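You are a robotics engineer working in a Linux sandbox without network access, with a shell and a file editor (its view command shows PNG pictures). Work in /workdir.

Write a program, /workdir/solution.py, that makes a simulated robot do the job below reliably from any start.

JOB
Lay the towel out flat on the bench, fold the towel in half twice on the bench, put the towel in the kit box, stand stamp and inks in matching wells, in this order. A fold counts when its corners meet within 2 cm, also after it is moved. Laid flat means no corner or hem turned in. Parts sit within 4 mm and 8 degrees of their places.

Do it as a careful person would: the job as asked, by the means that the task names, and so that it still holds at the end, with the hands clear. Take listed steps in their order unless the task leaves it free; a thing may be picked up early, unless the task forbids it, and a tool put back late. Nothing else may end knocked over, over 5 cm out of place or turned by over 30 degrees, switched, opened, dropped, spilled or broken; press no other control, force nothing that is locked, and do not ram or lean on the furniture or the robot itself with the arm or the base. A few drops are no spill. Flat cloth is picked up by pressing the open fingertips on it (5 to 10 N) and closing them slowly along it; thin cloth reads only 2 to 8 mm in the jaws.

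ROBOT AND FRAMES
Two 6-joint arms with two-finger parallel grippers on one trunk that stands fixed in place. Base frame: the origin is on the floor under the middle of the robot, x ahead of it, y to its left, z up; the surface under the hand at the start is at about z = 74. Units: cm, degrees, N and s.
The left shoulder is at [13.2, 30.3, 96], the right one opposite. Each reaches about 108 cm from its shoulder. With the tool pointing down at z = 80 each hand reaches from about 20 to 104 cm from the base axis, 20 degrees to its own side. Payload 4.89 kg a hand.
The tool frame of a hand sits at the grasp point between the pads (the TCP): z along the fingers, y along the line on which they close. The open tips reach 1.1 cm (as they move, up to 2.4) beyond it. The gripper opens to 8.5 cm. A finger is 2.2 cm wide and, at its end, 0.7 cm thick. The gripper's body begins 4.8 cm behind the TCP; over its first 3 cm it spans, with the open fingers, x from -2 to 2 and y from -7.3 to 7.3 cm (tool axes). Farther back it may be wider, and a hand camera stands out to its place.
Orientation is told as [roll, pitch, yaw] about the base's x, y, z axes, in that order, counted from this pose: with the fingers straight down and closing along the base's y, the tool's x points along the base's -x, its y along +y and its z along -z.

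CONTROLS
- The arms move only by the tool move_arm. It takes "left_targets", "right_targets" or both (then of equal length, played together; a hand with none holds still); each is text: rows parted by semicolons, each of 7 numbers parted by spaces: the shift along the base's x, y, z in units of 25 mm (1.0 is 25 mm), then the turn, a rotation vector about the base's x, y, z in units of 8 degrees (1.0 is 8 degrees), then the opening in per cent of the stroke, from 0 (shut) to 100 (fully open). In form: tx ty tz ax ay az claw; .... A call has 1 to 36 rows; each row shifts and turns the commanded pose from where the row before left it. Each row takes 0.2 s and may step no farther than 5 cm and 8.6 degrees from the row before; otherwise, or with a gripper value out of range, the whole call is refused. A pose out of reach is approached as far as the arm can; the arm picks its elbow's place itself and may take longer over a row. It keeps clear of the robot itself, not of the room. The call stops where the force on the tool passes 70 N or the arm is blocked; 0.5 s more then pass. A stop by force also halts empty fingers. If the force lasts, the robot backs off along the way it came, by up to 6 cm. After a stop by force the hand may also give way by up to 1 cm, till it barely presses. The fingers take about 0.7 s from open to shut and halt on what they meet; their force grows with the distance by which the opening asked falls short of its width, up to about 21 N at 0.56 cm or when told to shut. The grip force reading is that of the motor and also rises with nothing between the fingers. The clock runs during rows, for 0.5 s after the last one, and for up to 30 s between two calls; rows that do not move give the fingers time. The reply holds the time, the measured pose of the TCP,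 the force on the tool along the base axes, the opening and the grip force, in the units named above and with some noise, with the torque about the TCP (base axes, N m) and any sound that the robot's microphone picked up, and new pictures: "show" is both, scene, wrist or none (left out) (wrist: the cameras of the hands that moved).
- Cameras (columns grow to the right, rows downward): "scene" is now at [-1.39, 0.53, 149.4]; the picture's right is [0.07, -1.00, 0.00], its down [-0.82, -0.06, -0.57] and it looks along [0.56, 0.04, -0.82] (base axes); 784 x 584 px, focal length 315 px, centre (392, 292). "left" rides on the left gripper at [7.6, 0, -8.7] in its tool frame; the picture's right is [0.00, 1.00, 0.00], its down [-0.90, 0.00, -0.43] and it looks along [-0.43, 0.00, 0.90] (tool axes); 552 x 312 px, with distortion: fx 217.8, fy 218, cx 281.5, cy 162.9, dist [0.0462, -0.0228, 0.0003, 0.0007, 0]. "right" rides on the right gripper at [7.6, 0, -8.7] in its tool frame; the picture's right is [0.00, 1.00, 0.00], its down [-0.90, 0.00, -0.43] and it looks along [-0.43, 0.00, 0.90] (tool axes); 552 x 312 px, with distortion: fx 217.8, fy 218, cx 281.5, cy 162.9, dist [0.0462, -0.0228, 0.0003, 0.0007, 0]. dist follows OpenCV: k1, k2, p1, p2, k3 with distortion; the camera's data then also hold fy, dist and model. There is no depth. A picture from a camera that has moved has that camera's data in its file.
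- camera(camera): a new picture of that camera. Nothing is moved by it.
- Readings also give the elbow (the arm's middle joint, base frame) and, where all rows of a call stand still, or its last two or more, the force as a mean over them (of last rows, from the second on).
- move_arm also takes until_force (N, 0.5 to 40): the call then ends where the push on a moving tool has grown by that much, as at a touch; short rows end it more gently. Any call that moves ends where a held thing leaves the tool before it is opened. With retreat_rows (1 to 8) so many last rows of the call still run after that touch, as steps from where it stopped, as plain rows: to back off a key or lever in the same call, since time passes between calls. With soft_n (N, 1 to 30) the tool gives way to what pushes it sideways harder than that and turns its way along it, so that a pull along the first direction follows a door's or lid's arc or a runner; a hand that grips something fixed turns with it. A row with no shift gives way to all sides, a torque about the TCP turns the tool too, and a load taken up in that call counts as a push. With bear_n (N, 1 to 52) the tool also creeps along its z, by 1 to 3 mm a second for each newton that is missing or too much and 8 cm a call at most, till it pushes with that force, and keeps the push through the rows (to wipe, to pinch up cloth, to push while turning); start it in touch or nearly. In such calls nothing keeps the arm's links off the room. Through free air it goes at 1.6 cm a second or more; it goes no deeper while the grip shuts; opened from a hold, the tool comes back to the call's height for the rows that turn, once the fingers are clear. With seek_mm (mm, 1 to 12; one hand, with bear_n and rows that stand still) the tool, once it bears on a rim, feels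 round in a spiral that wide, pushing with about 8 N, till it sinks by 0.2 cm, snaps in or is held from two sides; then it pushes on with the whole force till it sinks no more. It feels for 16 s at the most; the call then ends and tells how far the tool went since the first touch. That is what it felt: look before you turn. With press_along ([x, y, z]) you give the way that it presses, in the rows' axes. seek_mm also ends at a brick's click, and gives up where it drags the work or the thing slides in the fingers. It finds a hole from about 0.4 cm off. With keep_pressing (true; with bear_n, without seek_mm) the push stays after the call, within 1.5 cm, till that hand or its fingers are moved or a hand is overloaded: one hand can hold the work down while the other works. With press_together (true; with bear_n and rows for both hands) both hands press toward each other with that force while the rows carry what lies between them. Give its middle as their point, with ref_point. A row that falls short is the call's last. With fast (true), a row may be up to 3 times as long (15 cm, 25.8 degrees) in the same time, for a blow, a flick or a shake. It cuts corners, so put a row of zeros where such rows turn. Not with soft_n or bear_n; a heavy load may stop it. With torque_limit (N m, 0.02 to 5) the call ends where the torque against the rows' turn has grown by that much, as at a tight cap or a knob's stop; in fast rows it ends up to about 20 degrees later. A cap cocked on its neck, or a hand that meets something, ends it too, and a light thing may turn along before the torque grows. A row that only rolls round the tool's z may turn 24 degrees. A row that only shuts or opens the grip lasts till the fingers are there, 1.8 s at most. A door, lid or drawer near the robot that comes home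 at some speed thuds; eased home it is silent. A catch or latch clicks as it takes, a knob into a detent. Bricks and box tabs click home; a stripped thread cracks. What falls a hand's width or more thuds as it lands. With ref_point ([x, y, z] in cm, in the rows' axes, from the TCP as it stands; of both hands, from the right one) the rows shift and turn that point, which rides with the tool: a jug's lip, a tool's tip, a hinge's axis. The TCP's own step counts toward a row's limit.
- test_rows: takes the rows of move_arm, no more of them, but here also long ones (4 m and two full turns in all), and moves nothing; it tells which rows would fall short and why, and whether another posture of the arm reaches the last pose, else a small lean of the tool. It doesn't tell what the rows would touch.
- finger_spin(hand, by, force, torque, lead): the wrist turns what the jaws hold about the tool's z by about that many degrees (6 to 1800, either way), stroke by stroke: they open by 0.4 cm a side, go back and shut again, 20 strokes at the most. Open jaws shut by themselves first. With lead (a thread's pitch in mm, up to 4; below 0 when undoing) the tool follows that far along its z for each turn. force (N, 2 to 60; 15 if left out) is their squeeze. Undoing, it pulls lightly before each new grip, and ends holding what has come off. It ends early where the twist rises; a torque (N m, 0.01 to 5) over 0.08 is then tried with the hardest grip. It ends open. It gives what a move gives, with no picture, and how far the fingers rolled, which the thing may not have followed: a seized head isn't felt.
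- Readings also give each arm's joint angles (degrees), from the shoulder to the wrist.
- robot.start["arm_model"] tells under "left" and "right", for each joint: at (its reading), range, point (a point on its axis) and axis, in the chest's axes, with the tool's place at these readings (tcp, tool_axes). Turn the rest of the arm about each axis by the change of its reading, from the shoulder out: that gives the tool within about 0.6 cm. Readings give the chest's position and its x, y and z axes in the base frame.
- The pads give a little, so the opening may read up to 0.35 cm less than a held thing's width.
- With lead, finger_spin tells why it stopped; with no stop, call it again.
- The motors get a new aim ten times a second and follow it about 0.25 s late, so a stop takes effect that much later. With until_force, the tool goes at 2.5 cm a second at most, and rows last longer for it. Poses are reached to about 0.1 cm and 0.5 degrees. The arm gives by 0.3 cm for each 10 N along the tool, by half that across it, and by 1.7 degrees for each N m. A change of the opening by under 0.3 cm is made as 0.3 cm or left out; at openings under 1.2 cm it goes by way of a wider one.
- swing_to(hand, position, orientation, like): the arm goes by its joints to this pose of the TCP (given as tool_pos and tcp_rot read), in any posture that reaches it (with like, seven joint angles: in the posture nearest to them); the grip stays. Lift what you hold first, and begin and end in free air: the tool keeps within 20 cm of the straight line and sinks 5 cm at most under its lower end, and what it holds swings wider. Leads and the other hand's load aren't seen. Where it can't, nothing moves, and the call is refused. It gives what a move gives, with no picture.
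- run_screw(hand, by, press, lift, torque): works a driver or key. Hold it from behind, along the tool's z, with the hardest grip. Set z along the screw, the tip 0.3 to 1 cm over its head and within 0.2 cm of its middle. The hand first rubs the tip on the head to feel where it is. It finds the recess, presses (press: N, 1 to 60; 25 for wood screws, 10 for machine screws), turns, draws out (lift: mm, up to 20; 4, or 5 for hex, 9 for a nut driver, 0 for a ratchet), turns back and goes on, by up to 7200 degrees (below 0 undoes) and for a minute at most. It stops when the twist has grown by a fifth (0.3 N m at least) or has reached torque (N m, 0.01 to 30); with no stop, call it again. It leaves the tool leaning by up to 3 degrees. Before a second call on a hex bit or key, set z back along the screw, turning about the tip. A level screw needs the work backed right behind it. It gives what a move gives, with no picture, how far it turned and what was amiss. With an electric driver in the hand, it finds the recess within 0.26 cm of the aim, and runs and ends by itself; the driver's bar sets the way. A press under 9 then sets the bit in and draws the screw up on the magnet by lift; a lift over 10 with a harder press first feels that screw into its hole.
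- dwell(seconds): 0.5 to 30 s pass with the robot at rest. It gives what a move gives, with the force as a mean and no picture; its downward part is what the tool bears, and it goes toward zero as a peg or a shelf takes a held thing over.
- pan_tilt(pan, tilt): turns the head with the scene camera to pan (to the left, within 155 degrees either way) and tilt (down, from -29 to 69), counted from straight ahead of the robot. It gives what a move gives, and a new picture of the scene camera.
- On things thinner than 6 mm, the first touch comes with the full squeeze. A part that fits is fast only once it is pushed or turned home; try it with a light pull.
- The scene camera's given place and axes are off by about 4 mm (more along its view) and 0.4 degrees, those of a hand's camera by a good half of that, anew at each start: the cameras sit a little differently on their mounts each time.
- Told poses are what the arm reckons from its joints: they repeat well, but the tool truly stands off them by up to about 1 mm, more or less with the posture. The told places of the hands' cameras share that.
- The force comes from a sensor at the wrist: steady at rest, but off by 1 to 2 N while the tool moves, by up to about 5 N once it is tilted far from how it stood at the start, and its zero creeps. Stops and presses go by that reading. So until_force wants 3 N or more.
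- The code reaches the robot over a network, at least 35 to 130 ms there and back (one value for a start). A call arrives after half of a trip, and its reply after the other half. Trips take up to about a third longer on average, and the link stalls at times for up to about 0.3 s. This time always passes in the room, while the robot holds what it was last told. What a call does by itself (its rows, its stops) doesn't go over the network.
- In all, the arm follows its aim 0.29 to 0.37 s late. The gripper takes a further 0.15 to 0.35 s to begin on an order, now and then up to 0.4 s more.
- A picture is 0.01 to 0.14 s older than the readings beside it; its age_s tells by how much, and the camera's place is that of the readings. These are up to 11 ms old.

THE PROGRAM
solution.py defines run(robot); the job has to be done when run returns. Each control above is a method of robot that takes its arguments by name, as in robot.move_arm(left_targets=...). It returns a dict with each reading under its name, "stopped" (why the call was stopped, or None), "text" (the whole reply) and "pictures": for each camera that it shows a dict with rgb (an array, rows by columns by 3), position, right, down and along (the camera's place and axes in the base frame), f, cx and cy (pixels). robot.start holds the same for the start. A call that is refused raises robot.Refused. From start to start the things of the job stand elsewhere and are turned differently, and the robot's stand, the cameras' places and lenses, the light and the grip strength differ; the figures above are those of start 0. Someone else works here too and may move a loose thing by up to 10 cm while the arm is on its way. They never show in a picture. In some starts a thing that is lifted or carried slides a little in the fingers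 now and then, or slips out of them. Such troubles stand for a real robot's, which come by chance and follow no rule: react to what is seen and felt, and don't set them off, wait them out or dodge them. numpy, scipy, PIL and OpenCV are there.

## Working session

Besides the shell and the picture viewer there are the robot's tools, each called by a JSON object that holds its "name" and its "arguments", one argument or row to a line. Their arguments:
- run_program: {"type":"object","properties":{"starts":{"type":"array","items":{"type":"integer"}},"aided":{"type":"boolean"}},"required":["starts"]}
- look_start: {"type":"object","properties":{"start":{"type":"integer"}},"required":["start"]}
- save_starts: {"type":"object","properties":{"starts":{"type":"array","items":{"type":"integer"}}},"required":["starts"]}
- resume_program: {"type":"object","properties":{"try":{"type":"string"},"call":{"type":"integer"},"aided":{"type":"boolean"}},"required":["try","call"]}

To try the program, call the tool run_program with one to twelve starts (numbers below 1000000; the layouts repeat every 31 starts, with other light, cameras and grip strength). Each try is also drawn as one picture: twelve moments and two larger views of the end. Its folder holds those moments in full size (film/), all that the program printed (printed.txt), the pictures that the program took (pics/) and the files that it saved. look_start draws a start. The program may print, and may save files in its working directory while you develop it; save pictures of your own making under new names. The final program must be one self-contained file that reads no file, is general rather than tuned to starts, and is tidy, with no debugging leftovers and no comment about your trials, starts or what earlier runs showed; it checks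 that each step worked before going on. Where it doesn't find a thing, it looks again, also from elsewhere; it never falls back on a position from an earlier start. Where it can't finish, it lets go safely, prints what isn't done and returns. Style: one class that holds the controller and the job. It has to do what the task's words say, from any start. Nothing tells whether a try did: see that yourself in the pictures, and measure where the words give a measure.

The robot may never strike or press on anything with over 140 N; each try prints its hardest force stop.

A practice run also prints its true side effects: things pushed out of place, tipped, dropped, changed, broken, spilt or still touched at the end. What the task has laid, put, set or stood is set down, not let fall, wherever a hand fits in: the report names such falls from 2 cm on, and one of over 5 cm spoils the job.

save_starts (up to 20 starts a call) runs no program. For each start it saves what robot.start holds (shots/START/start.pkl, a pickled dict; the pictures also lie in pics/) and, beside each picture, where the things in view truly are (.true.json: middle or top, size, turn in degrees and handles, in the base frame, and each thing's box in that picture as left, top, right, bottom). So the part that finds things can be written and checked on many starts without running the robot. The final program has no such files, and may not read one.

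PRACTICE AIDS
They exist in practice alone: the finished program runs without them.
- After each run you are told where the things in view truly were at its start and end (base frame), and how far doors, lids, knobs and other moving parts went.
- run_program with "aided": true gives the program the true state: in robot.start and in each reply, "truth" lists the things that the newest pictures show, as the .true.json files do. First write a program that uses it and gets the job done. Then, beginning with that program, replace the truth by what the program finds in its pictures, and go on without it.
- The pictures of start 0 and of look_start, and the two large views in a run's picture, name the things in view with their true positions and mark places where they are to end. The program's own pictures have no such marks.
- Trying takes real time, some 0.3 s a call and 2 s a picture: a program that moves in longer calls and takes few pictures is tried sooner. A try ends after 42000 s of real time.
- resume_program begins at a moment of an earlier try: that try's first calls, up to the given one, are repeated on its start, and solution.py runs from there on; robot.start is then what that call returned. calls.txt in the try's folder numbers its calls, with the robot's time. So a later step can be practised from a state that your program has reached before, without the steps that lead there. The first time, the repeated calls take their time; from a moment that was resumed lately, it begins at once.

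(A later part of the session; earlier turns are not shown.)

```bash
cd /workdir && cat src/50_towel_hold.py
```

```text
    # ------------------------------------------------------------------ handling cloth

    def plan_grips(self, tips, bite=BITES[0], held=None):
        """The best way to pinch a tip with each of these hands, beside those `held`; or None."""
        options = {hand: list(self.grips_on(hand, tip, bite)) for hand, tip in tips.items()}
        options.update({hand: [grip] for hand, grip in (held or {}).items()})
        return self.cheapest(options, bite + 0.8)

    def grips_on(self, hand, tip, bite):
        """The ways to pinch a tip that leave the wrist free to turn it as far as planned.

        One finger stands on the cloth and the other sweeps the tip toward it.
        """
        now = self.pose(hand)[3]
        for swing in (0, 15, -15, 30, -30, 42, -42):
            out, turn = self.toward(self.heading(tip.out) + swing), tip.turn - swing
            across = self.leftward(out)
            middle = tip.point - 1.2 * (tip.out @ across) * across - (bite - 0.8) / 2 * out
            for pose in self.stances(hand, middle, out, 2.0, bite + 0.8):
                twist = abs(self.posture(hand, pose).twist + turn)
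                if twist < WRIST_RANGE:
                    cost = (abs(swing) / 30 + (np.hypot(*pose[4:6]) / 30) ** 2 + twist / 600
                            + abs(pose[3] - now) / 900)
                    yield SimpleNamespace(pose=pose, out=out, bite=bite, cost=cost, tip=tip,
                                          last_yaw=pose[3] + turn)

    def stances(self, hand, middle, out, roll, opening):
        """The poses that set both fingertips on the bench round a point, one further `out`."""
        across = self.leftward(out)
        across *= np.sign(across @ (middle - self.arms[hand].base[:2]))
        for yaw in self.heading(out) + np.array([-90, 90]):
            lean = 0
            while lean < MAX_LEAN:
                heel = min(lean / 12, 1.0) * across
                pose = self.at(middle + heel, BENCH_Z, yaw, lean * across - roll * out)
                easy = self.comfortable(hand, self.shifted(pose, z=BENCH_Z + 2))
                if easy and self.headroom(pose, opening) > 0.5:
                    yield self.unwound(hand, pose)
                lean += 10 if easy or not lean else 2

    def close_up(self, grips):
        """For each hand, a closer look at the tip that it is about to pinch."""
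        poses = {hand: self.viewpoint(hand, grip.tip.point - grip.tip.out, 22, [grip.pose[3]])
                 for hand, grip in grips.items()}
        self.travel(poses, over=BENCH_Z + 8, opening=STROKE)
        return {hand: self.same_tip(self.silhouette([self.picture(hand)], grip.tip.point, 13, 0.07),
                                    grip.tip) for hand, grip in grips.items()}

    def same_tip(self, shape, tip):
        """The tip of a closer view that answers to one seen before."""
        tips = [other for other in (self.tips_of(shape) if shape else [])
                if self.gap(other.point, tip.point) < 4.0 and other.out @ tip.out > 0.2]
        if not tips:
            raise RuntimeError("the towel is not where it was")
        same = min(tips, key=lambda other: other.blunt + self.gap(other.point, tip.point) / 3)
        same.turn = tip.turn + self.wrap(self.heading(tip.out) - self.heading(same.out))
        return same

    def pinch(self, grips, thickness=0.0):
        """Press the open fingertips on the cloth and shut them, the inner one staying in place."""
        self.touch_down({hand: grip.pose for hand, grip in grips.items()},
                        {hand: grip.bite + 0.8 for hand, grip in grips.items()})
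        force, rows = (10, 10) if thickness else (8, 7)
        self.stroke({hand: grip.out for hand, grip in grips.items()}, 0.0, force, (4, rows, 3),
                    thickness)
        self.lift(grips, 3.0 if thickness else 1.5, step=1.0)

    def touch_down(self, poses, openings):
        """Bring the hands over these poses and lower each until its fingertips rest there."""
        self.opening.update(openings)
        self.travel({hand: self.shifted(pose, z=BENCH_Z + 2.8) for hand, pose in poses.items()},
                    over=BENCH_Z + 9)
        for hand, pose in poses.items():
            self.move({hand: [self.shifted(pose, z=BENCH_Z - 1.2)]}, step=0.4, ease=1, until_force=3.5)

    def stroke(self, ways, opening, force, timing, thickness=0.0):
        """Bear on the cloth and move the jaws, one finger staying put and one going its way.

        `timing` counts the rows before, during and after the jaws' motion.
        """
        before, during, after = timing
        rows = {}
        for hand, way in ways.items():
            widths = np.linspace(self.opening[hand], opening, during + 1)
            widths = np.pad(widths, (before, after), "edge")
            shifts = widths / 2 - 0.005 * (-1) ** np.arange(len(widths))
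            sinking = self.shortening(np.maximum(widths, widths[0]))
            changes = np.column_stack([np.outer(shifts, way), -sinking, 0 * widths,
                                       -np.outer(self.roll_over(thickness, widths), way)])
            rows[hand] = self.rows_along(hand, self.pose(hand) + changes - changes[0])
            rows[hand][:, 6] = 100 * widths[1:] / STROKE
            self.opening[hand] = opening
        self.send(rows, bear_n=force)

    @staticmethod
    def roll_over(step, opening):
        """The roll that sets the outer fingertip lower than the inner one by this step."""
        return np.minimum(np.degrees(step / (opening + 0.7)), 16 * abs(step))

    @staticmethod
    def shortening(opening):
        """How far the fingertips draw back as the jaws open."""
        return 1.3 * (np.maximum(opening, 0) / STROKE) ** 2.5

    def lift(self, hands, by, **options):
        return self.move({hand: [self.pose(hand) + [0, 0, by, 0, 0, 0]] for hand in hands}, **options)

    def stance(self, hand, middle, out, opening, roll=0.0):
        """The most upright stance that leaves the wrist free to turn both ways; or None."""
        now = self.pose(hand)[3]
        poses = [pose for pose in self.stances(hand, middle, out, roll, opening)
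                 if abs(self.posture(hand, pose).twist) < 125]
        return min(poses, key=lambda pose: np.hypot(*pose[4:6]) + abs(pose[3] - now) / 30,
                   default=None)

    def iron(self, corners, strokes, inset=1.7):
        """Pin the cloth with one finger, and sweep it out to the corner with the other."""
        for name in strokes:
            poses, ways = {}, {}
            for hand, corner in corners.items():
                way = getattr(corner, name)
                middle = corner.point - inset * corner.out + (inset - 3.7) * way
                pose = self.stance(hand, middle, way, 7.4)
                if pose is not None:
                    poses[hand] = pose - [*3.0 * way, 0, 0, *self.roll_over(-HOVER, 1.2) * way]
                    ways[hand] = way
            if poses:
                self.touch_down(poses, dict.fromkeys(poses, 1.2))
                self.stroke(ways, 7.2, 5, (1, 8, 6), -HOVER)
                self.lift(poses, 9)

    def slide(self, shape, by):
        """Draw the whole towel over the bench, pressing on it near its leading edge."""
        way = self.unit(by)
        edge = max(shape.outline, key=lambda point: self.unit(point - shape.centre) @ way) - 4 * way
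        for hand in sorted(HANDS, key=lambda hand: self.gap(edge, self.arms[hand].base)):
            out = self.leftward(self.unit(edge - self.arms[hand].base[:2]))
            pose = self.stance(hand, edge, out, 2.0)
            if pose is not None and self.headroom(self.shifted(pose, by), 2.0) > 0.5:
                self.touch_down({hand: pose}, {hand: 2.0})
                self.move({hand: [self.shifted(self.pose(hand), by)]}, step=0.8, bear_n=5)
                return self.lift([hand], 9)
        raise RuntimeError("the towel can't be drawn to its place")

    def holding(self):
        return [hand for hand in HANDS if self.opening[hand] == 0 and self.width(hand) > 0.06]

    def carry(self, paths, **options):
        """A move with cloth in the hands, which must still be there afterwards."""
        self.go(paths, **options)
        if set(paths) - set(self.holding()):
            raise RuntimeError("the towel slipped from a hand")

    def laying_pose(self, hand, point, z, yaw, out):
        """A pose for setting an edge down with the fingers sloping along the cloth."""
        other = OTHER[hand]
        beside = self.parked(other)
        if other in self.holding():
            beside = self.shifted(self.risen(other, z), point - self.pose(hand)[:2], z)
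        for slope in (35, 28, 20, 10, 0):
            pose = self.leaned(hand, self.at(point, z, yaw, -slope * out))
            if (not self.posture(hand, pose).cramped
                    and self.room_between({hand: pose, other: beside}) > ARM_GAP
                    and min(self.headroom(self.shifted(pose, by), 1.6) for by in (0, 2 * out)) > 0.7):
                break
        return pose

    def release(self, outs, draw=3.5):
        """Open the hands and draw them out from under the cloth."""
        self.set_jaws(outs, 1.6)
        poses = {hand: self.pose(hand) for hand in outs}
        self.move({hand: [self.shifted(pose, (draw - 1) * outs[hand], pose[2] + 0.5),
                          self.shifted(pose, draw * outs[hand], pose[2] + 3),
                          self.at(pose[:2] + draw * outs[hand], BENCH_Z + 8, pose[3])]
                   for hand, pose in poses.items()}, step=2.5)
        self.shake_off(outs)

    def shake_off(self, hands):
        """Open wide before rising, so that no cloth stays draped on a finger."""
        self.set_jaws(hands, STROKE)
        self.lift(hands, 5)

    def put_down(self):
        """Lower whatever cloth is held onto a free part of the bench and take the hands away."""
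        hands = self.holding()
        if len(hands) == 2 and self.pose("right")[2] > BENCH_Z + 20:
            self.set_jaws([hands.pop()], STROKE)
        paths = {hand: [self.shifted(self.pose(hand), z=BENCH_Z + 3)] for hand in hands}
        if len(hands) == 1 and self.pose(hands[0])[2] > BENCH_Z + 20:
            pose, points = self.pose(hands[0]), self.bench.grid.points[..., :2]
            cost = np.linalg.norm(points - pose[:2], axis=2)
            cost += 9 * np.maximum(14 - np.minimum(self.bench.clear, self.bench.inside), 0)
            for hand in {"left", *hands}:
                cost += 9 * np.maximum(np.linalg.norm(points - self.arms[hand].base[:2], axis=2) - 90, 0)
            above = self.at(points.reshape(-1, 2)[cost.argmin()], BENCH_Z + 50, pose[3])
            paths = {hands[0]: [above, self.shifted(above, z=BENCH_Z + 4)]}
            self.towel_near = above[:2]
            self.make_way(hands[0], paths[hands[0]])
        if hands:
            self.move(paths, step=3.0, ease=6)
        self.set_jaws(HANDS, 3.0)
        self.move({hand: [self.risen(hand, BENCH_Z + 8)] for hand in HANDS})
        self.shake_off(HANDS)

    # ------------------------------------------------------------------ laying the towel flat

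    def lay_flat(self):
        """Work on the towel until its outline is the whole rectangle, and give that outline."""
        steps, areas, laid = [], [], []
        for _ in range(45):
            try:
                shape = self.find_towel()
                sides, corners = self.misfit(shape, TOWEL_SHORT, TOWEL_LONG)
                ready, ironed = sides < 9 and self.in_reach(shape), steps[-2:].count("iron")
                astray = self.site.centre - shape.centre
                if ready and max(sides, corners) < 0.9 + 0.2 * ironed:
                    return shape
                if sides < 9 and not ready and np.hypot(*astray) > 1.5 and steps[-1:] != ["slide"]:
                    steps.append("slide")
                    self.slide(shape, astray)
                elif sides < 2.5 - ironed and corners < 4.5 and ironed < 2:
                    strokes = ("aside", "ahead") if steps[-1:] == ["iron"] else ("out",)
                    steps.append("iron")
                    for pair in self.corners_of(shape).values():
                        self.iron({hand: tip for hand, tip in pair.items()
                                   if tip.missing > 0.55 or sides > 0.9}, strokes)
                else:
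                    steps.append("hang")
                    areas.append(shape.area)
                    stuck = len(areas) > 3 and max(areas[-3:]) < 1.03 * max(areas[:-3])
                    grips = None if stuck else self.best_pair(shape, laid)
                    if grips:
                        laid = self.spread(grips)
                    else:
                        areas, laid = [], []
                        self.draw_out(shape)
            except RuntimeError:
                self.put_down()
        raise RuntimeError("the towel would not lie flat")

    def in_reach(self, shape):
        """Whether an open towel lies clear on the bench, with its far corners ready to be pinched."""
        return (self.clearance(shape.outline).min() > 0.3 and self.on_bench(shape.outline).min() > 2
                and self.plan_pair(self.corners_of(shape)["far"]) is not None)

    def draw_out(self, shape):
        """Take the likeliest corner in the left hand and trail the towel out from it."""
        def cost(grip):
            return (grip.tip.angle / 30 + 0.3 * grip.cost + 2 * self.misses_at(grip.tip)
                    - self.gap(grip.tip.point, shape.centre) / 8)

        grips = [grip for tip in self.tips_of(shape) if self.clearance(tip.point) > 1.5
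                 for grip in self.grips_on("left", tip, BITES[0])]
        if grips:
            self.take({"left": min(grips, key=cost)})
            self.trail()
        else:
            self.fetch(shape)

    def fetch(self, shape):
        """Take the towel by its middle and set it down where its corners can be got at."""
        grips = [self.edge_grip(hand, shape.centre + 3 * out, out, 6.0, 0.0)
                 for hand in HANDS for out in self.toward(np.arange(0, 180, 30)).T]
        grip = min(filter(None, grips), key=lambda grip: np.hypot(*grip.pose[4:6]), default=None)
        if grip is None:
            raise RuntimeError("the towel is out of reach")
        self.pinch({grip.hand: grip})
        self.lift([grip.hand], 45, step=3.0)
        self.put_down()

    def misses_at(self, tip):
        return sum(self.gap(tip.point, point) < 3 for point in self.misses)

    def take(self, grips, bites=BITES, firm=0.155):
        """Look closely and pinch, again where a hand gets no firm hold.  Gives the grips made."""
        held = {}
        for bite in bites:
            self.misses += [grip.tip.point for hand, grip in grips.items() if hand not in held]
            tips = self.close_up({hand: grip for hand, grip in grips.items() if hand not in held})
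            grips = self.plan_grips(tips, bite, held)
            if grips is None:
                break
            self.pinch({hand: grips[hand] for hand in tips})
            held = {hand: grip for hand, grip in grips.items()
                    if self.width(hand) > (firm if bite == bites[0] else 0.115)}
            if len(held) == len(grips):
                self.misses = []
                return grips
            self.release({hand: grip.out for hand, grip in grips.items() if hand not in held})
        raise RuntimeError("a corner could not be pinched")

    def trail(self):
        """Let the towel hang from the left hand, then lay it in a line toward the right one."""
        def merit(line):
            spans = {hand: np.linalg.norm(line - arm.base[:2], axis=1)
                     for hand, arm in self.arms.items()}
            room = np.minimum(self.clearance(line), self.on_bench(line) + 1) - TRAIL_WIDTHS
            return 0.25 * self.gap(line[0], line[-1]) + min(
                2, room.min(), 90 - spans["left"][0], 95 - spans["left"][-1], 95 - spans["right"][-1])

        heads = [self.on_site(ahead, left) for ahead in (-9, -4, 1, 6) for left in (-29, -25, -21)]
        ways = [length * self.toward(self.site.angle + turn)
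                for turn in (90, 80, 100, 70, 110, 60, 50) for length in (57, 52, 46)]
        tail, *_, head = max((np.linspace(head + way, head, len(TRAIL_WIDTHS))
                              for way in ways for head in heads), key=merit)
        start = self.pose("left")
        yaw = start[3] + np.clip(self.wrap(self.heading(head - tail) + 90 - start[3], 180), -60, 60)
        yaw = np.clip(yaw, -130, 110)
        high = BENCH_Z + TOWEL_DIAGONAL + 8
        rise = [self.shifted(start, z=high), self.at(tail, high, yaw), self.at(tail, high - 8, yaw)]
        self.make_way("left", rise + [self.at(head, BENCH_Z + 1.5, yaw)])
        self.carry({"left": rise}, step=4.0, ease=6)
        self.carry({"left": [self.at(head, BENCH_Z + 1.5, yaw)]}, step=3.0, ease=5)
        self.release({"left": self.unit(head - tail)})
        self.towel_near = self.site.centre

    def plan_pair(self, tips):
        """Grips on two tips, with the turn that each makes in laying the cloth out; or None."""
        across = self.unit(tips["left"].point - tips["right"].point)
        turn = self.wrap(self.heading(self.site.left) - self.heading(across))
        flipped = (tips["left"].out + tips["right"].out) @ self.leftward(across) < 0
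        lasts = {hand: self.heading(across) - 90 + SIDE[hand] * (-45 if flipped else 135) for hand in HANDS}
        return self.plan_grips({hand: self.turning(tip, lasts[hand], turn) for hand, tip in tips.items()})

    def turning(self, tip, heading, further=0.0):
        """A tip that is to be turned to point this way, and then further, while it is held."""
        return SimpleNamespace(**{**vars(tip), "turn": further + self.wrap(heading - self.heading(tip.out))})

    def doubt(self, shape, first, second):
        """How unlikely two tips are to be the ends of a long hem or, less useful, of a diagonal."""
        span, share = self.gap(first.point, second.point), shape.area / (TOWEL_LONG * TOWEL_SHORT)
        beside = (shape.outline - first.point) @ self.leftward(self.unit(second.point - first.point))
        as_hem = (max(TOWEL_LONG - 4 - span, 3 * (span - TOWEL_LONG - 0.5), 0) / 4
                  + max(min(beside.max(), -beside.min()) - 3, 0) / (16 if share > 0.5 else 6)
                  + 1.6 * (0.7 - self.runs_with_weave(shape, first.point, second.point))
                  + 2 * (share < 0.33))
        as_diagonal = 1.7 + 2 * (share > 0.5) + max(TOWEL_DIAGONAL - 7 - span, 0) / 4
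        return min(as_hem, as_diagonal) + sum(0.8 * tip.blunt + 0.2 * self.misses_at(tip)
                                              for tip in (first, second))

    def best_pair(self, shape, laid):
        """Grips on the two most promising tips, and rather not on those that were just laid."""
        options, wide_open = [], shape.area > 0.65 * TOWEL_LONG * TOWEL_SHORT
        for ends in combinations([tip for tip in self.tips_of(shape) if tip.angle < 147], 2):
            first, second = (tip.point for tip in ends)
            again = laid and all(min(self.gap(tip.point, p) for p in laid) < 6 for tip in ends)
            if (self.gap(first, second) > TOWEL_SHORT + 3
                    or wide_open and abs((first - second) @ self.site.left) > TOWEL_SHORT - 2):
                nearness = (shape.centre - (first + second) / 2) @ self.site.ahead
                doubt = self.doubt(shape, *ends) + wide_open * nearness / 20 + 1.5 * bool(again)
                options.append((doubt, ends))
        best, least = None, 4.5
        for doubt, ends in sorted(options, key=lambda option: option[0]):
            for left, right in permutations(ends):
                if doubt > least or self.unit(left.point - right.point) @ self.site.left < -0.2:
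                    continue
                grips = self.plan_pair({"left": left, "right": right})
                if grips:
                    cost = doubt + 0.1 * sum(grip.cost for grip in grips.values())
                    if cost < least:
                        best, least = grips, cost
        return best

    def tauten(self, most, shares):
        """Draw the hands apart until the cloth pulls.  Gives the span at which it is just taut."""
        across = (self.pose("left") - self.pose("right"))[:2]
        extra = most * self.unit(across) - across
        self.move({hand: [self.shifted(self.pose(hand), SIDE[hand] * share * extra)]
                   for hand, share in shares.items()},
                  step=0.5 * max(shares.values()), ease=1, until_force=3)
        return self.gap(*map(self.pose, HANDS)) - 1.2

    def spread(self, grips):
        """Hang the towel from two corners, pull it taut, and lay it on the site toward the robot.

        Gives the places where the corners were laid.
        """
        grips = self.take(grips)
        starts = {hand: self.pose(hand) for hand in HANDS}
        span = self.gap(*starts.values()) - 1.5
        yaws = {hand: grip.last_yaw for hand, grip in grips.items()}

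        def abreast(ahead, z, span, aside=0.0):
            return {hand: self.at(self.on_site(ahead, aside + SIDE[hand] * span / 2), BENCH_Z + z,
                                  yaws[hand] + 45 * SIDE[hand]) for hand in HANDS}

        hung = abreast(0, TOWEL_SHORT + 4, span, min(span - TOWEL_LONG + 4, 0) / 2)
        self.carry({hand: [self.shifted(0.8 * starts[hand] + 0.2 * hung[hand], z=BENCH_Z + 20), hung[hand]]
                    for hand in HANDS}, step=3.5, ease=6)
        span = self.tauten(TOWEL_DIAGONAL, {"left": 1.0, "right": 0.0})
        if self.holding() == ["left"] or (span < TOWEL_SHORT and len(self.holding()) == 2):
            self.set_jaws(["right"], STROKE)
            self.trail()
            return []
        drop = TOWEL_SHORT - 1.5 if span < TOWEL_LONG else TOWEL_LONG * TOWEL_SHORT / TOWEL_DIAGONAL
        near = TOWEL_SHORT / 2 - drop
        self.carry({hand: [pose] for hand, pose in abreast(near + drop + 3, drop + 2.5, span).items()},
                   step=3.0, ease=6)
        outs = {hand: self.unit(SIDE[hand] * self.site.left - self.site.ahead) for hand in HANDS}
        paths = {}
        for hand in HANDS:
            places = [self.on_site(near, SIDE[hand] * half) for half in np.arange(span / 2, 12, -0.5)]
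            place = next((p for p in places if min(self.clearance(p), self.on_bench(p)) > 3.5), places[-1])
            last = self.laying_pose(hand, place, BENCH_Z + 1.0, yaws[hand], outs[hand])
            halfway = self.shifted((self.pose(hand) + last) / 2, -1.5 * self.site.ahead)
            paths[hand] = [halfway, self.shifted(last, 2.5 * self.site.ahead, BENCH_Z + 2.5), last]
        self.carry(paths, step=2.5, ease=3)
        self.release(outs)
        self.towel_near = self.site.centre
        return [path[-1] for path in paths.values()]
```

```bash
cd /workdir && cat src/60_fold.py src/70_parts.py
```

```text
    # ------------------------------------------------------------------ folding

    def inspect(self, long, short, tolerance):
        """The outline of the folded towel, which has to be a clean rectangle of this size."""
        shape = self.find_towel(20 + 0.68 * long)
        if min(max(self.misfit(shape, *size)) for size in permutations((long, short))) > tolerance:
            raise RuntimeError("the towel's corners don't meet")
        return shape

    def fold_lengthwise(self, shape):
        """Bring the far hem over onto the near one, taut so that it can't roll under."""
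        corners = self.corners_of(shape)
        grips, goals = self.take(self.plan_pair(corners["far"]), FOLDING_BITES, 0.115), corners["near"]
        starts = {hand: self.pose(hand) for hand in HANDS}
        self.carry({hand: [self.shifted(start, 3 * goals[hand].ahead, BENCH_Z + 5.5)]
                    for hand, start in starts.items()}, step=2.0)
        span = self.tauten(TOWEL_LONG + 0.5, dict.fromkeys(HANDS, 0.5))
        left, right = (goals[hand].point - 1.3 * goals[hand].ahead for hand in HANDS)
        paths = {}
        for hand, goal in goals.items():
            place = (left + right) / 2 + SIDE[hand] * span / 2 * self.unit(left - right)
            start = self.shifted(starts[hand], (span - self.gap(*starts.values())) / 2 * goal.aside)
            last = self.laying_pose(hand, place, BENCH_Z + 1.2, grips[hand].last_yaw, goal.out)
            paths[hand] = [self.shifted((1 - part) * start + part * last, z=BENCH_Z + height)
                           for part, height in FOLDING_ARC]
        self.carry(paths, step=2.0)
        self.release({hand: goal.out for hand, goal in goals.items()})
        self.towel_near = shape.centre + TOWEL_SHORT / 4 * goals["left"].ahead
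        self.iron(goals, ("out",))

    def edge_grip(self, hand, point, out, bite, thickness):
        """A grip on an edge of the folded towel; or None."""
        pose = self.stance(hand, point - (bite - 0.8) / 2 * out, out, bite + 0.8,
                           self.roll_over(thickness, bite + 0.8))
        if pose is None:
            return None
        return SimpleNamespace(hand=hand, pose=pose, out=out, bite=bite, thickness=thickness,
                               anchor=point - bite * out)

    def take_edge(self, grip, least):
        """Pinch an edge.  If the jaws hold less than this, smooth it out again and give False."""
        self.pinch({grip.hand: grip}, grip.thickness)
        if self.width(grip.hand) > least:
            return True
        self.lift([grip.hand], -3.5, step=0.4, ease=1, until_force=3.5)
        self.stroke({grip.hand: grip.out}, 7.0, 4, (0, 8, 5))
        self.lift([grip.hand], 9)
        return False

    def crosswise_plans(self, shape, bite):
        """The ways for one hand to take either end of the strip over to the other end."""
        corners = self.corners_of(shape)
        ends = {end: (corners["near"][end].point + corners["far"][end].point) / 2 for end in HANDS}
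        for hand, end in product(HANDS, HANDS):
            out, stack = self.unit(ends[end] - ends[OTHER[end]]), corners["near"][OTHER[end]]
            grip = self.edge_grip(hand, ends[end], out, bite, 2 * LAYER)
            if grip is None:
                continue
            goal = ends[OTHER[end]] + (bite - 1.2) * out + 0.4 * stack.ahead
            last = self.laying_pose(hand, goal, BENCH_Z + 1.8, grip.pose[3], -out)
            path = [self.at((grip.anchor + goal) / 2, BENCH_Z + PAD_LONG - bite + 1.4, last[3]),
                    self.at(goal + 3.1 * out, BENCH_Z + 6.5, last[3], last[4:6] / 2), last]
            if self.gap(last, goal) < 0.1 and all(self.workable(hand, pose, 1.6)
                                                  for pose in (grip.pose, last)):
                cost = (np.hypot(*grip.pose[4:6]) + np.linalg.norm(last[4:6] - 35 * out)
                        + 8 * out @ self.unit(shape.centre - self.box.bay))
                yield SimpleNamespace(grip=grip, path=path, stack=stack, cost=cost)

    def fold_crosswise(self, tolerance):
        """Fold the strip end over end.  Gives the heading of the new crease from the middle."""
        for bite in (4.8, 5.4, 4.4):
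            shape = self.inspect(TOWEL_LONG, PAD_SHORT, tolerance)
            plan = min(self.crosswise_plans(shape, bite), key=lambda plan: plan.cost, default=None)
            if plan and self.take_edge(plan.grip, 0.235):
                hand, out = plan.grip.hand, plan.grip.out
                self.make_way(hand, plan.path)
                self.carry({hand: plan.path[:1]}, step=2.0, ease=3)
                self.carry({hand: plan.path[1:]}, step=1.5, ease=3)
                self.release({hand: -out}, draw=5.5)
                self.towel_near = shape.centre - PAD_LONG / 2 * out
                self.iron({hand: plan.stack}, ("aside",), 2.8)
                return self.heading(out)
        raise RuntimeError("the end of the folded towel could not be pinched")

    # ------------------------------------------------------------------ into the box

    def box_towel(self, heading, tolerance):
        """Slide the towel behind the box, then draw it by its crease over the wall into the bay.

        It never hangs free, so its layers stay as they are.
        """
        bites = CREASE_BITES
        for _ in range(8):
            self.find_box()
            placing = self.placing(self.inspect(PAD_LONG, PAD_SHORT, tolerance), heading)
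            ready, heading = self.ready_placing(placing[2]), placing[2]
            plan = self.plan_entry(placing, bites[0])
            if plan is None or self.gap(placing, ready) > 2.5 or abs(heading - ready[2]) > 7:
                heading = self.shove(self.route(placing, ready))
            elif self.take_edge(plan.grip, 0.14):
                return self.draw_in(plan, tolerance)
            else:
                bites = np.roll(bites, -1)
        raise RuntimeError("the towel could not be brought to the box")

    def placing(self, shape, heading):
        """Middle (x, y) and heading of the folded towel, which heads roughly this way."""
        corners = self.box_round(shape).corners
        sides = np.roll(corners, -1, axis=0) - corners
        turns = [self.wrap(self.heading(way) - heading) for way in sides - np.roll(sides, 2, axis=0)]
        return np.append(corners.mean(axis=0), heading + min(turns, key=abs))

    def ready_placing(self, heading):
        """Where the towel has to lie, crease toward the box, for a hand to draw it in."""
        away = self.box.along * np.sign(self.box.along @ self.box.bay)
        heading += self.wrap(self.heading(-away) - heading)
        for gap, aside in product((7.5, 8.5, 6.5, 5.0, 3.5), (0, -2, 2, -4, 4)):
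            middle = self.box.bay + (BOX_HALF + gap + PAD_LONG / 2) * away + aside * self.box.across
            if all(self.plan_entry(np.append(middle + error * away, heading), 2.0)
                   for error in (0.5, -0.5)):
                return np.append(middle, heading)
        raise RuntimeError("no hand reaches behind the box")

    def plan_entry(self, placing, bite):
        """A grip on the crease, and the pose in which it is laid in the bay; or None."""
        out = self.toward(placing[2])
        inward = self.box.along * np.sign(self.box.along @ out)
        goal = self.box.bay + (PAD_LONG / 2 - bite + 0.2) * inward
        grips = [self.edge_grip(hand, placing[:2] + PAD_LONG / 2 * out, out, bite, 4 * LAYER)
                 for hand in HANDS]
        plans = []
        for grip, slope in product(filter(None, grips), (25, 15, 5, -5)):
            yaw = grip.pose[3] + self.wrap(self.heading(inward) - placing[2])
            last = self.at(goal, TRAY_Z + 1.5, yaw, -slope * inward)
            if self.workable(grip.hand, last, 1.6):
                plans.append(SimpleNamespace(grip=grip, last=last, inward=inward,
                                             cost=3 * np.hypot(*grip.pose[4:6]) - slope))
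        return min(plans, key=lambda plan: plan.cost, default=None)

    def route(self, start, goal):
        """Placings that lead the folded towel to a goal, round whatever stands in between."""
        def cost(route):
            ahead = self.toward(route[:, 2]).T
            rim = route[:, None, :2] + RIM * [PAD_LONG, PAD_SHORT] @ np.stack(
                [ahead, self.leftward(ahead.T).T], axis=1)
            margin = np.minimum(self.clearance(rim), self.on_bench(rim)).min(axis=1)
            span = np.min([np.linalg.norm(route[:, :2] + 7 * ahead - arm.base[:2], axis=1)
                           for arm in self.arms.values()], axis=0)
            return (5 * np.maximum(3 - margin, 0).sum() + max(span.max(), 90)
                    + 0.2 * np.linalg.norm(np.diff(rim, axis=0), axis=2).mean(axis=1).sum())

        vias = [(start + goal) / 2 + [x, y, share * (goal[2] - start[2])] for x, y, share
                in product(range(-6, 31, 3), range(-24, 25, 6), (0, -0.5, -0.25, 0.25, 0.5))]
        return min((np.vstack([np.linspace(start, via, 7), np.linspace(via, goal, 7)[1:]])
                    for via in vias), key=cost)

    def plan_shove(self, route):
        """The hand, and its poses, that follow most of a route without shifting on the towel."""
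        best = SimpleNamespace(merit=-np.inf)
        for lean, forward, turn, hand in product((0, 15, -15, 27, -27, 38, -38), (0, 4, 7.5),
                                                 range(0, 360, 30), HANDS):
            strain = abs(lean) / 14 + forward / 10
            if (len(route) - strain > best.merit
                    and forward + 4.4 * abs(np.sin(np.radians(turn))) < 10):
                poses = (self.at(placing[:2] + forward * self.toward(placing[2]), BENCH_Z + 1.5,
                                 placing[2] + turn, lean * self.toward(placing[2] + turn))
                         for placing in route)
                poses = list(takewhile(lambda pose: self.workable(hand, pose, 8.0), poses))
                twists = [self.posture(hand, pose).twist for pose in poses]
                if (len(poses) > 1 and len(poses) - strain > best.merit
                        and abs(np.diff(twists)).max() < 90):
                    best = SimpleNamespace(merit=len(poses) - strain, hand=hand, poses=poses)
        if best.merit == -np.inf:
            raise RuntimeError("no hand can slide the towel")
        return best.hand, best.poses

    def shove(self, route):
        """Press two spread fingertips on the towel and slide it.  Gives its new heading."""
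        hand, poses = self.plan_shove(route)
        self.make_way(hand, poses)
        self.touch_down({hand: poses[0]}, {hand: 8.0})
        z = self.pose(hand)[2]
        self.move({hand: [self.shifted(pose, z=z) for pose in poses[1:]]}, step=1.5, bear_n=5)
        self.lift([hand], 9)
        reached = min(range(len(poses)), key=lambda i: np.linalg.norm(
            np.append(poses[i][:2] - self.pose(hand)[:2], self.wrap(poses[i][3] - self.pose(hand)[3]) / 5)))
        self.towel_near = route[reached, :2]
        return route[reached, 2]

    def draw_in(self, plan, tolerance):
        """Draw the pinched towel over the wall, lay it in the bay, and see that it lies there."""
        hand, start = plan.grip.hand, self.pose(plan.grip.hand)
        path = [self.at(start[:2] + plan.inward, BENCH_Z + 7, start[3], -25 * plan.inward),
                self.shifted(plan.last, -3 * plan.inward, BENCH_Z + 6), plan.last]
        self.make_way(hand, path)
        self.carry({hand: path}, step=1.2, ease=3)
        self.release({hand: plan.inward}, draw=1.4)
        self.towel_near = self.box.bay
        self.find_box()
        shape = self.inspect(PAD_LONG, PAD_SHORT, tolerance + 1.5)
        if self.depth_in_bay(shape.outline).min() < -1.0:
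            raise RuntimeError("the towel hangs over the wall of the box")

    # ------------------------------------------------------------------ stamp and inks

    def view_from(self, point, height, yaw):
        """A picture by the right hand, with its camera straight above a point."""
        pose = self.at(point + 7.6 * self.toward(yaw), BENCH_Z + height, yaw)
        self.travel({"right": pose}, over=BENCH_Z + min(height, 12))
        return self.picture("right")

    def edge_slopes(self, picture, grid):
        """Softly normalised brightness gradients on a level plane, away from the pots."""
        rgb, valid = self.sample(picture, grid.points)
        inked = np.max([self.ink_strength(rgb, ink) for ink in INKS], axis=0) > 0
        usable = ndimage.binary_erosion(valid & ~self.tidied(inked, 10), iterations=3)
        light = cv2.GaussianBlur(np.log(rgb.sum(axis=2) + 30), (0, 0), 0.08 / grid.cell)
        slopes = np.dstack(np.gradient(light, grid.cell)) * usable[..., None]
        return slopes / (np.linalg.norm(slopes, axis=2, keepdims=True) + 0.15)

    def stamp_in(self, pictures, near, half):
        """Middle and yaw of the stamp: where block, knob and green dot fit in all pictures."""
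        cell, yaws = 0.1, np.arange(-45, 45, 3)
        dot, block, knob = (self.grid_around(near, half, cell, TRAY_Z + height)
                            for height in (1.5, BLOCK_HEIGHT, STAMP_HEIGHT - 0.9))

        def beside(layer, by):
            shift = np.float32([[1, 0, -by[1] / cell], [0, 1, -by[0] / cell]])
            return cv2.warpAffine(np.float32(layer), shift, layer.shape[::-1])

        def square_fit(slopes, yaw):
            sides = []
            for out in (self.toward(yaw), self.toward(yaw + 90)):
                end = np.round(17 * self.leftward(out)[::-1]).astype(int)
                line = cv2.line(np.zeros((41, 41), np.float32), 20 - end, 20 + end, 1)
                edge = np.sqrt(abs(cv2.filter2D(slopes @ out, -1, line / line.sum())))
                sides += [beside(edge, sign * STAMP_SIDE / 2 * out) for sign in (-1, 1)]
            return np.mean(sides, axis=0) ** 2

        fit, green = 0.0, 0.0
        for picture in pictures:
            slopes = self.edge_slopes(picture, knob)
            fit += np.mean([beside(abs(slopes @ out) - abs(slopes @ self.leftward(out)),
                                   KNOB_RADIUS * out)
                            for out in map(self.toward, range(0, 360, 15))], axis=0)
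            slopes = self.edge_slopes(picture, block)
            fit = fit + np.array([square_fit(slopes, yaw) for yaw in yaws])
            rgb, valid = self.sample(picture, dot.points)
            mask = valid & (self.ink_strength(cv2.blur(rgb, (3, 3)), "green") > -0.15)
            pots = cv2.dilate(np.uint8(self.tidied(mask, 13)), self.disc(12)) > 0
            green = np.maximum(green, cv2.blur(np.float32(mask & ~pots), (9, 9)))
        fit = fit / len(pictures) + 0.3 * np.array(
            [np.max([beside(green, STAMP_SIDE / 2 * self.toward(yaw + turn))
                     for turn in (0, 90, 180, 270)], axis=0) for yaw in yaws])
        fit[:, self.depth_in_box(block.points) > -1] = 0
        best = np.unravel_index(fit.argmax(), fit.shape)
        return (block.points[best[1:]][:2], yaws[best[0]], fit[best])

    def find_stamp(self):
        near = self.parts["stamp"]
        for height, half in ((10, 9), (16, 16), (10, 9)):
            pictures = [self.view_from(near + aside, height, 90.0)
                        for aside in ((6, -9), (-6, -9), (0, -1))]
            middle, yaw, fit = self.stamp_in(pictures, near, half)
            if fit > 0.68:
                if self.gap(middle, near) < 3:
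                    return middle, yaw
                near = middle
        raise RuntimeError("the stamp was not found")

    def find_pot(self, ink):
        near = self.parts[ink]
        for height, yaw in ((9, 0.0), (28, 90.0), (9, 0.0), (38, 45.0), (9, 0.0)):
            picture = self.view_from(near - (height > 9) * 6 * self.toward(yaw), height, yaw)
            grid = self.grid_around(near, height, 0.04 if height == 9 else 0.1, TRAY_Z + POT_HEIGHT)
            cap = self.round_things(picture, grid, ink, CAP_RADIUS, False)
            if cap is not None:
                if height == 9 and self.gap(cap, near) < 1.2:
                    return cap
                near = cap
        raise RuntimeError(f"the {ink} pot was not found")

    def find_well(self, name):
        """Look straight down on a well's ring; the stamp's well lies beyond the red one."""
        for _ in range(3):
            ink = "red" if name == "stamp" else name
            ring = self.box.wells[ink]
            picture = self.view_from(ring, 9, self.heading(self.box.along))
            found = self.round_things(picture, self.grid_around(ring, 5, 0.03, WELL_Z), ink,
                                      RING_RADIUS, True)
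            if found is not None and self.gap(found, ring) < 0.6:
                return self.box.wells[name] + found - ring
            self.find_box()
        raise RuntimeError(f"the well for the {name} was not found")

    def finger_room(self, name, yaw):
        """How far from a part's middle the fingers are clear of other parts and box walls."""
        for reach in np.arange(2.0, 5.0, 0.2):
            fingers = self.parts[name] + np.outer([-reach, reach], self.toward(yaw + 90))
            if (abs(self.depth_in_box(fingers)).min() < 0.5
                    or any(self.gap(finger, place) < 2.1 for finger in fingers
                           for other, place in self.parts.items() if other != name)):
                break
        return reach

    def clasp(self, point, height, yaw, size, play=2.0):
        """Come down round a part and shut the right hand.  True if it feels the right size."""
        pose = self.at(point, TRAY_Z + height, yaw)
        self.travel({"right": self.shifted(pose, z=TRAY_Z + 7)}, over=TRAY_Z + 7, opening=size + play)
        return self.move({"right": [pose]}, step=1.0, until_force=5) and self.squeeze(size)

    def squeeze(self, size):
        openings = [*np.linspace(self.opening["right"], size - 0.6, 6)[1:], 0, 0]
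        self.opening["right"] = 0.0
        self.send({"right": [[0, 0, 0.004 * (-1) ** row, 0, 0, 0, 100 * opening / STROKE]
                             for row, opening in enumerate(openings)]})
        return abs(self.width("right") - size + 0.05) < 0.3

    def let_go_of_part(self, z=TRAY_Z + 9):
        self.set_jaws(["right"], min(self.width("right") + 0.7, STROKE))
        self.go({"right": [self.shifted(self.pose("right"), z=z)]}, step=2.0)

    def pick_stamp(self):
        """Square the block to the hand, then grip the knob with the tips resting on the block."""
        self.parts["stamp"], yaw = self.find_stamp()
        upright = self.heading(self.box.along)
        yaw = upright + self.wrap(yaw - upright, 90)
        yaw, crosswise = sorted((yaw, yaw + 90), key=lambda a: -min(self.finger_room("stamp", a), 3.8))
        if self.finger_room("stamp", crosswise) > 3.1:
            self.clasp(self.parts["stamp"], 1.6, crosswise, STAMP_SIDE, play=1.1)
            self.parts["stamp"] = self.pose("right")[:2]
            self.let_go_of_part()
        if not self.clasp(self.parts["stamp"], 1.2, yaw, STAMP_SIDE):
            return False
        pose = self.pose("right")
        self.let_go_of_part(TRAY_Z + BLOCK_HEIGHT + 0.9)
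        self.set_jaws(["right"], 2 * KNOB_RADIUS + 0.45)
        self.move({"right": [self.shifted(pose, z=TRAY_Z + BLOCK_HEIGHT - 0.8)]}, step=0.2, until_force=3)
        return self.squeeze(2 * KNOB_RADIUS)

    def pick_pot(self, ink):
        self.parts[ink] = self.find_pot(ink)
        yaw = max(self.heading(self.box.along) + np.array([0, 20, -20, 45, -45, 90]),
                  key=lambda a: min(self.finger_room(ink, a), 3.8))
        return self.clasp(self.parts[ink], GRIP_HEIGHT[ink], yaw, 2 * CAP_RADIUS)

    def set_down(self, name, goal):
        """Carry the held part just clear of all else, and lower it until it touches."""
        start = self.pose("right")
        way = np.linspace(start[:2], goal[:2], 20)
        tops = [PART_HEIGHT[other] for other, place in self.parts.items()
                if other != name and np.linalg.norm(way - place, axis=1).min() < 5.2]
        z = TRAY_Z + GRIP_HEIGHT[name] + max([BOX_DEPTH, *tops]) + 1.3
        self.go({"right": [self.shifted(start, z=z)]}, step=2.0)
        self.go({"right": [self.shifted(goal, z=z)]}, step=3.0)
        self.move({"right": [self.shifted(goal, z=goal[2] + 2.5), self.shifted(goal, z=goal[2] - 0.8)]},
                  step=0.35, until_force=3.5)

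    def insert(self, name, well):
        """Put the held part into its well; if it won't go in, put it back where it stood."""
        home = self.pose("right")
        deep = TRAY_Z + GRIP_HEIGHT[name] + 0.8
        self.set_down(name, self.at(well, TRAY_Z + GRIP_HEIGHT[name], self.heading(self.box.along)))
        if self.pose("right")[2] > deep:
            self.send({"right": [[0] * 7] * 3}, bear_n=6, seek_mm=3)
        if self.pose("right")[2] > deep:
            self.set_down(name, home)
            return False
        self.parts[name] = self.pose("right")[:2]
        return True

    def top_felt(self, point, expected):
        """The height at which the shut fingertips meet something under them."""
        pose = self.at(point, expected + 2.6, self.pose("right")[3])
        self.go({"right": [pose]}, opening=0.0)
        self.move({"right": [self.shifted(pose, z=expected - 0.8)]}, step=0.3, until_force=4)
        felt = self.pose("right")[2]
        self.go({"right": [self.shifted(pose, z=BENCH_Z + 10)]})
        return felt

    def seat(self, name):
        """Stand the stamp or a pot in its well, and feel that it is down."""
        top = TRAY_Z + PART_HEIGHT[name]
        for _ in range(4):
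            self.opening["right"] = STROKE
            well = self.find_well(name)
            held = self.pick_stamp() if name == "stamp" else self.pick_pot(name)
            placed = held and self.insert(name, well)
            self.let_go_of_part()
            if placed and abs(self.top_felt(self.parts[name], top) - top) < 0.3:
                return
        raise RuntimeError(f"the {name} is not in its well")
```

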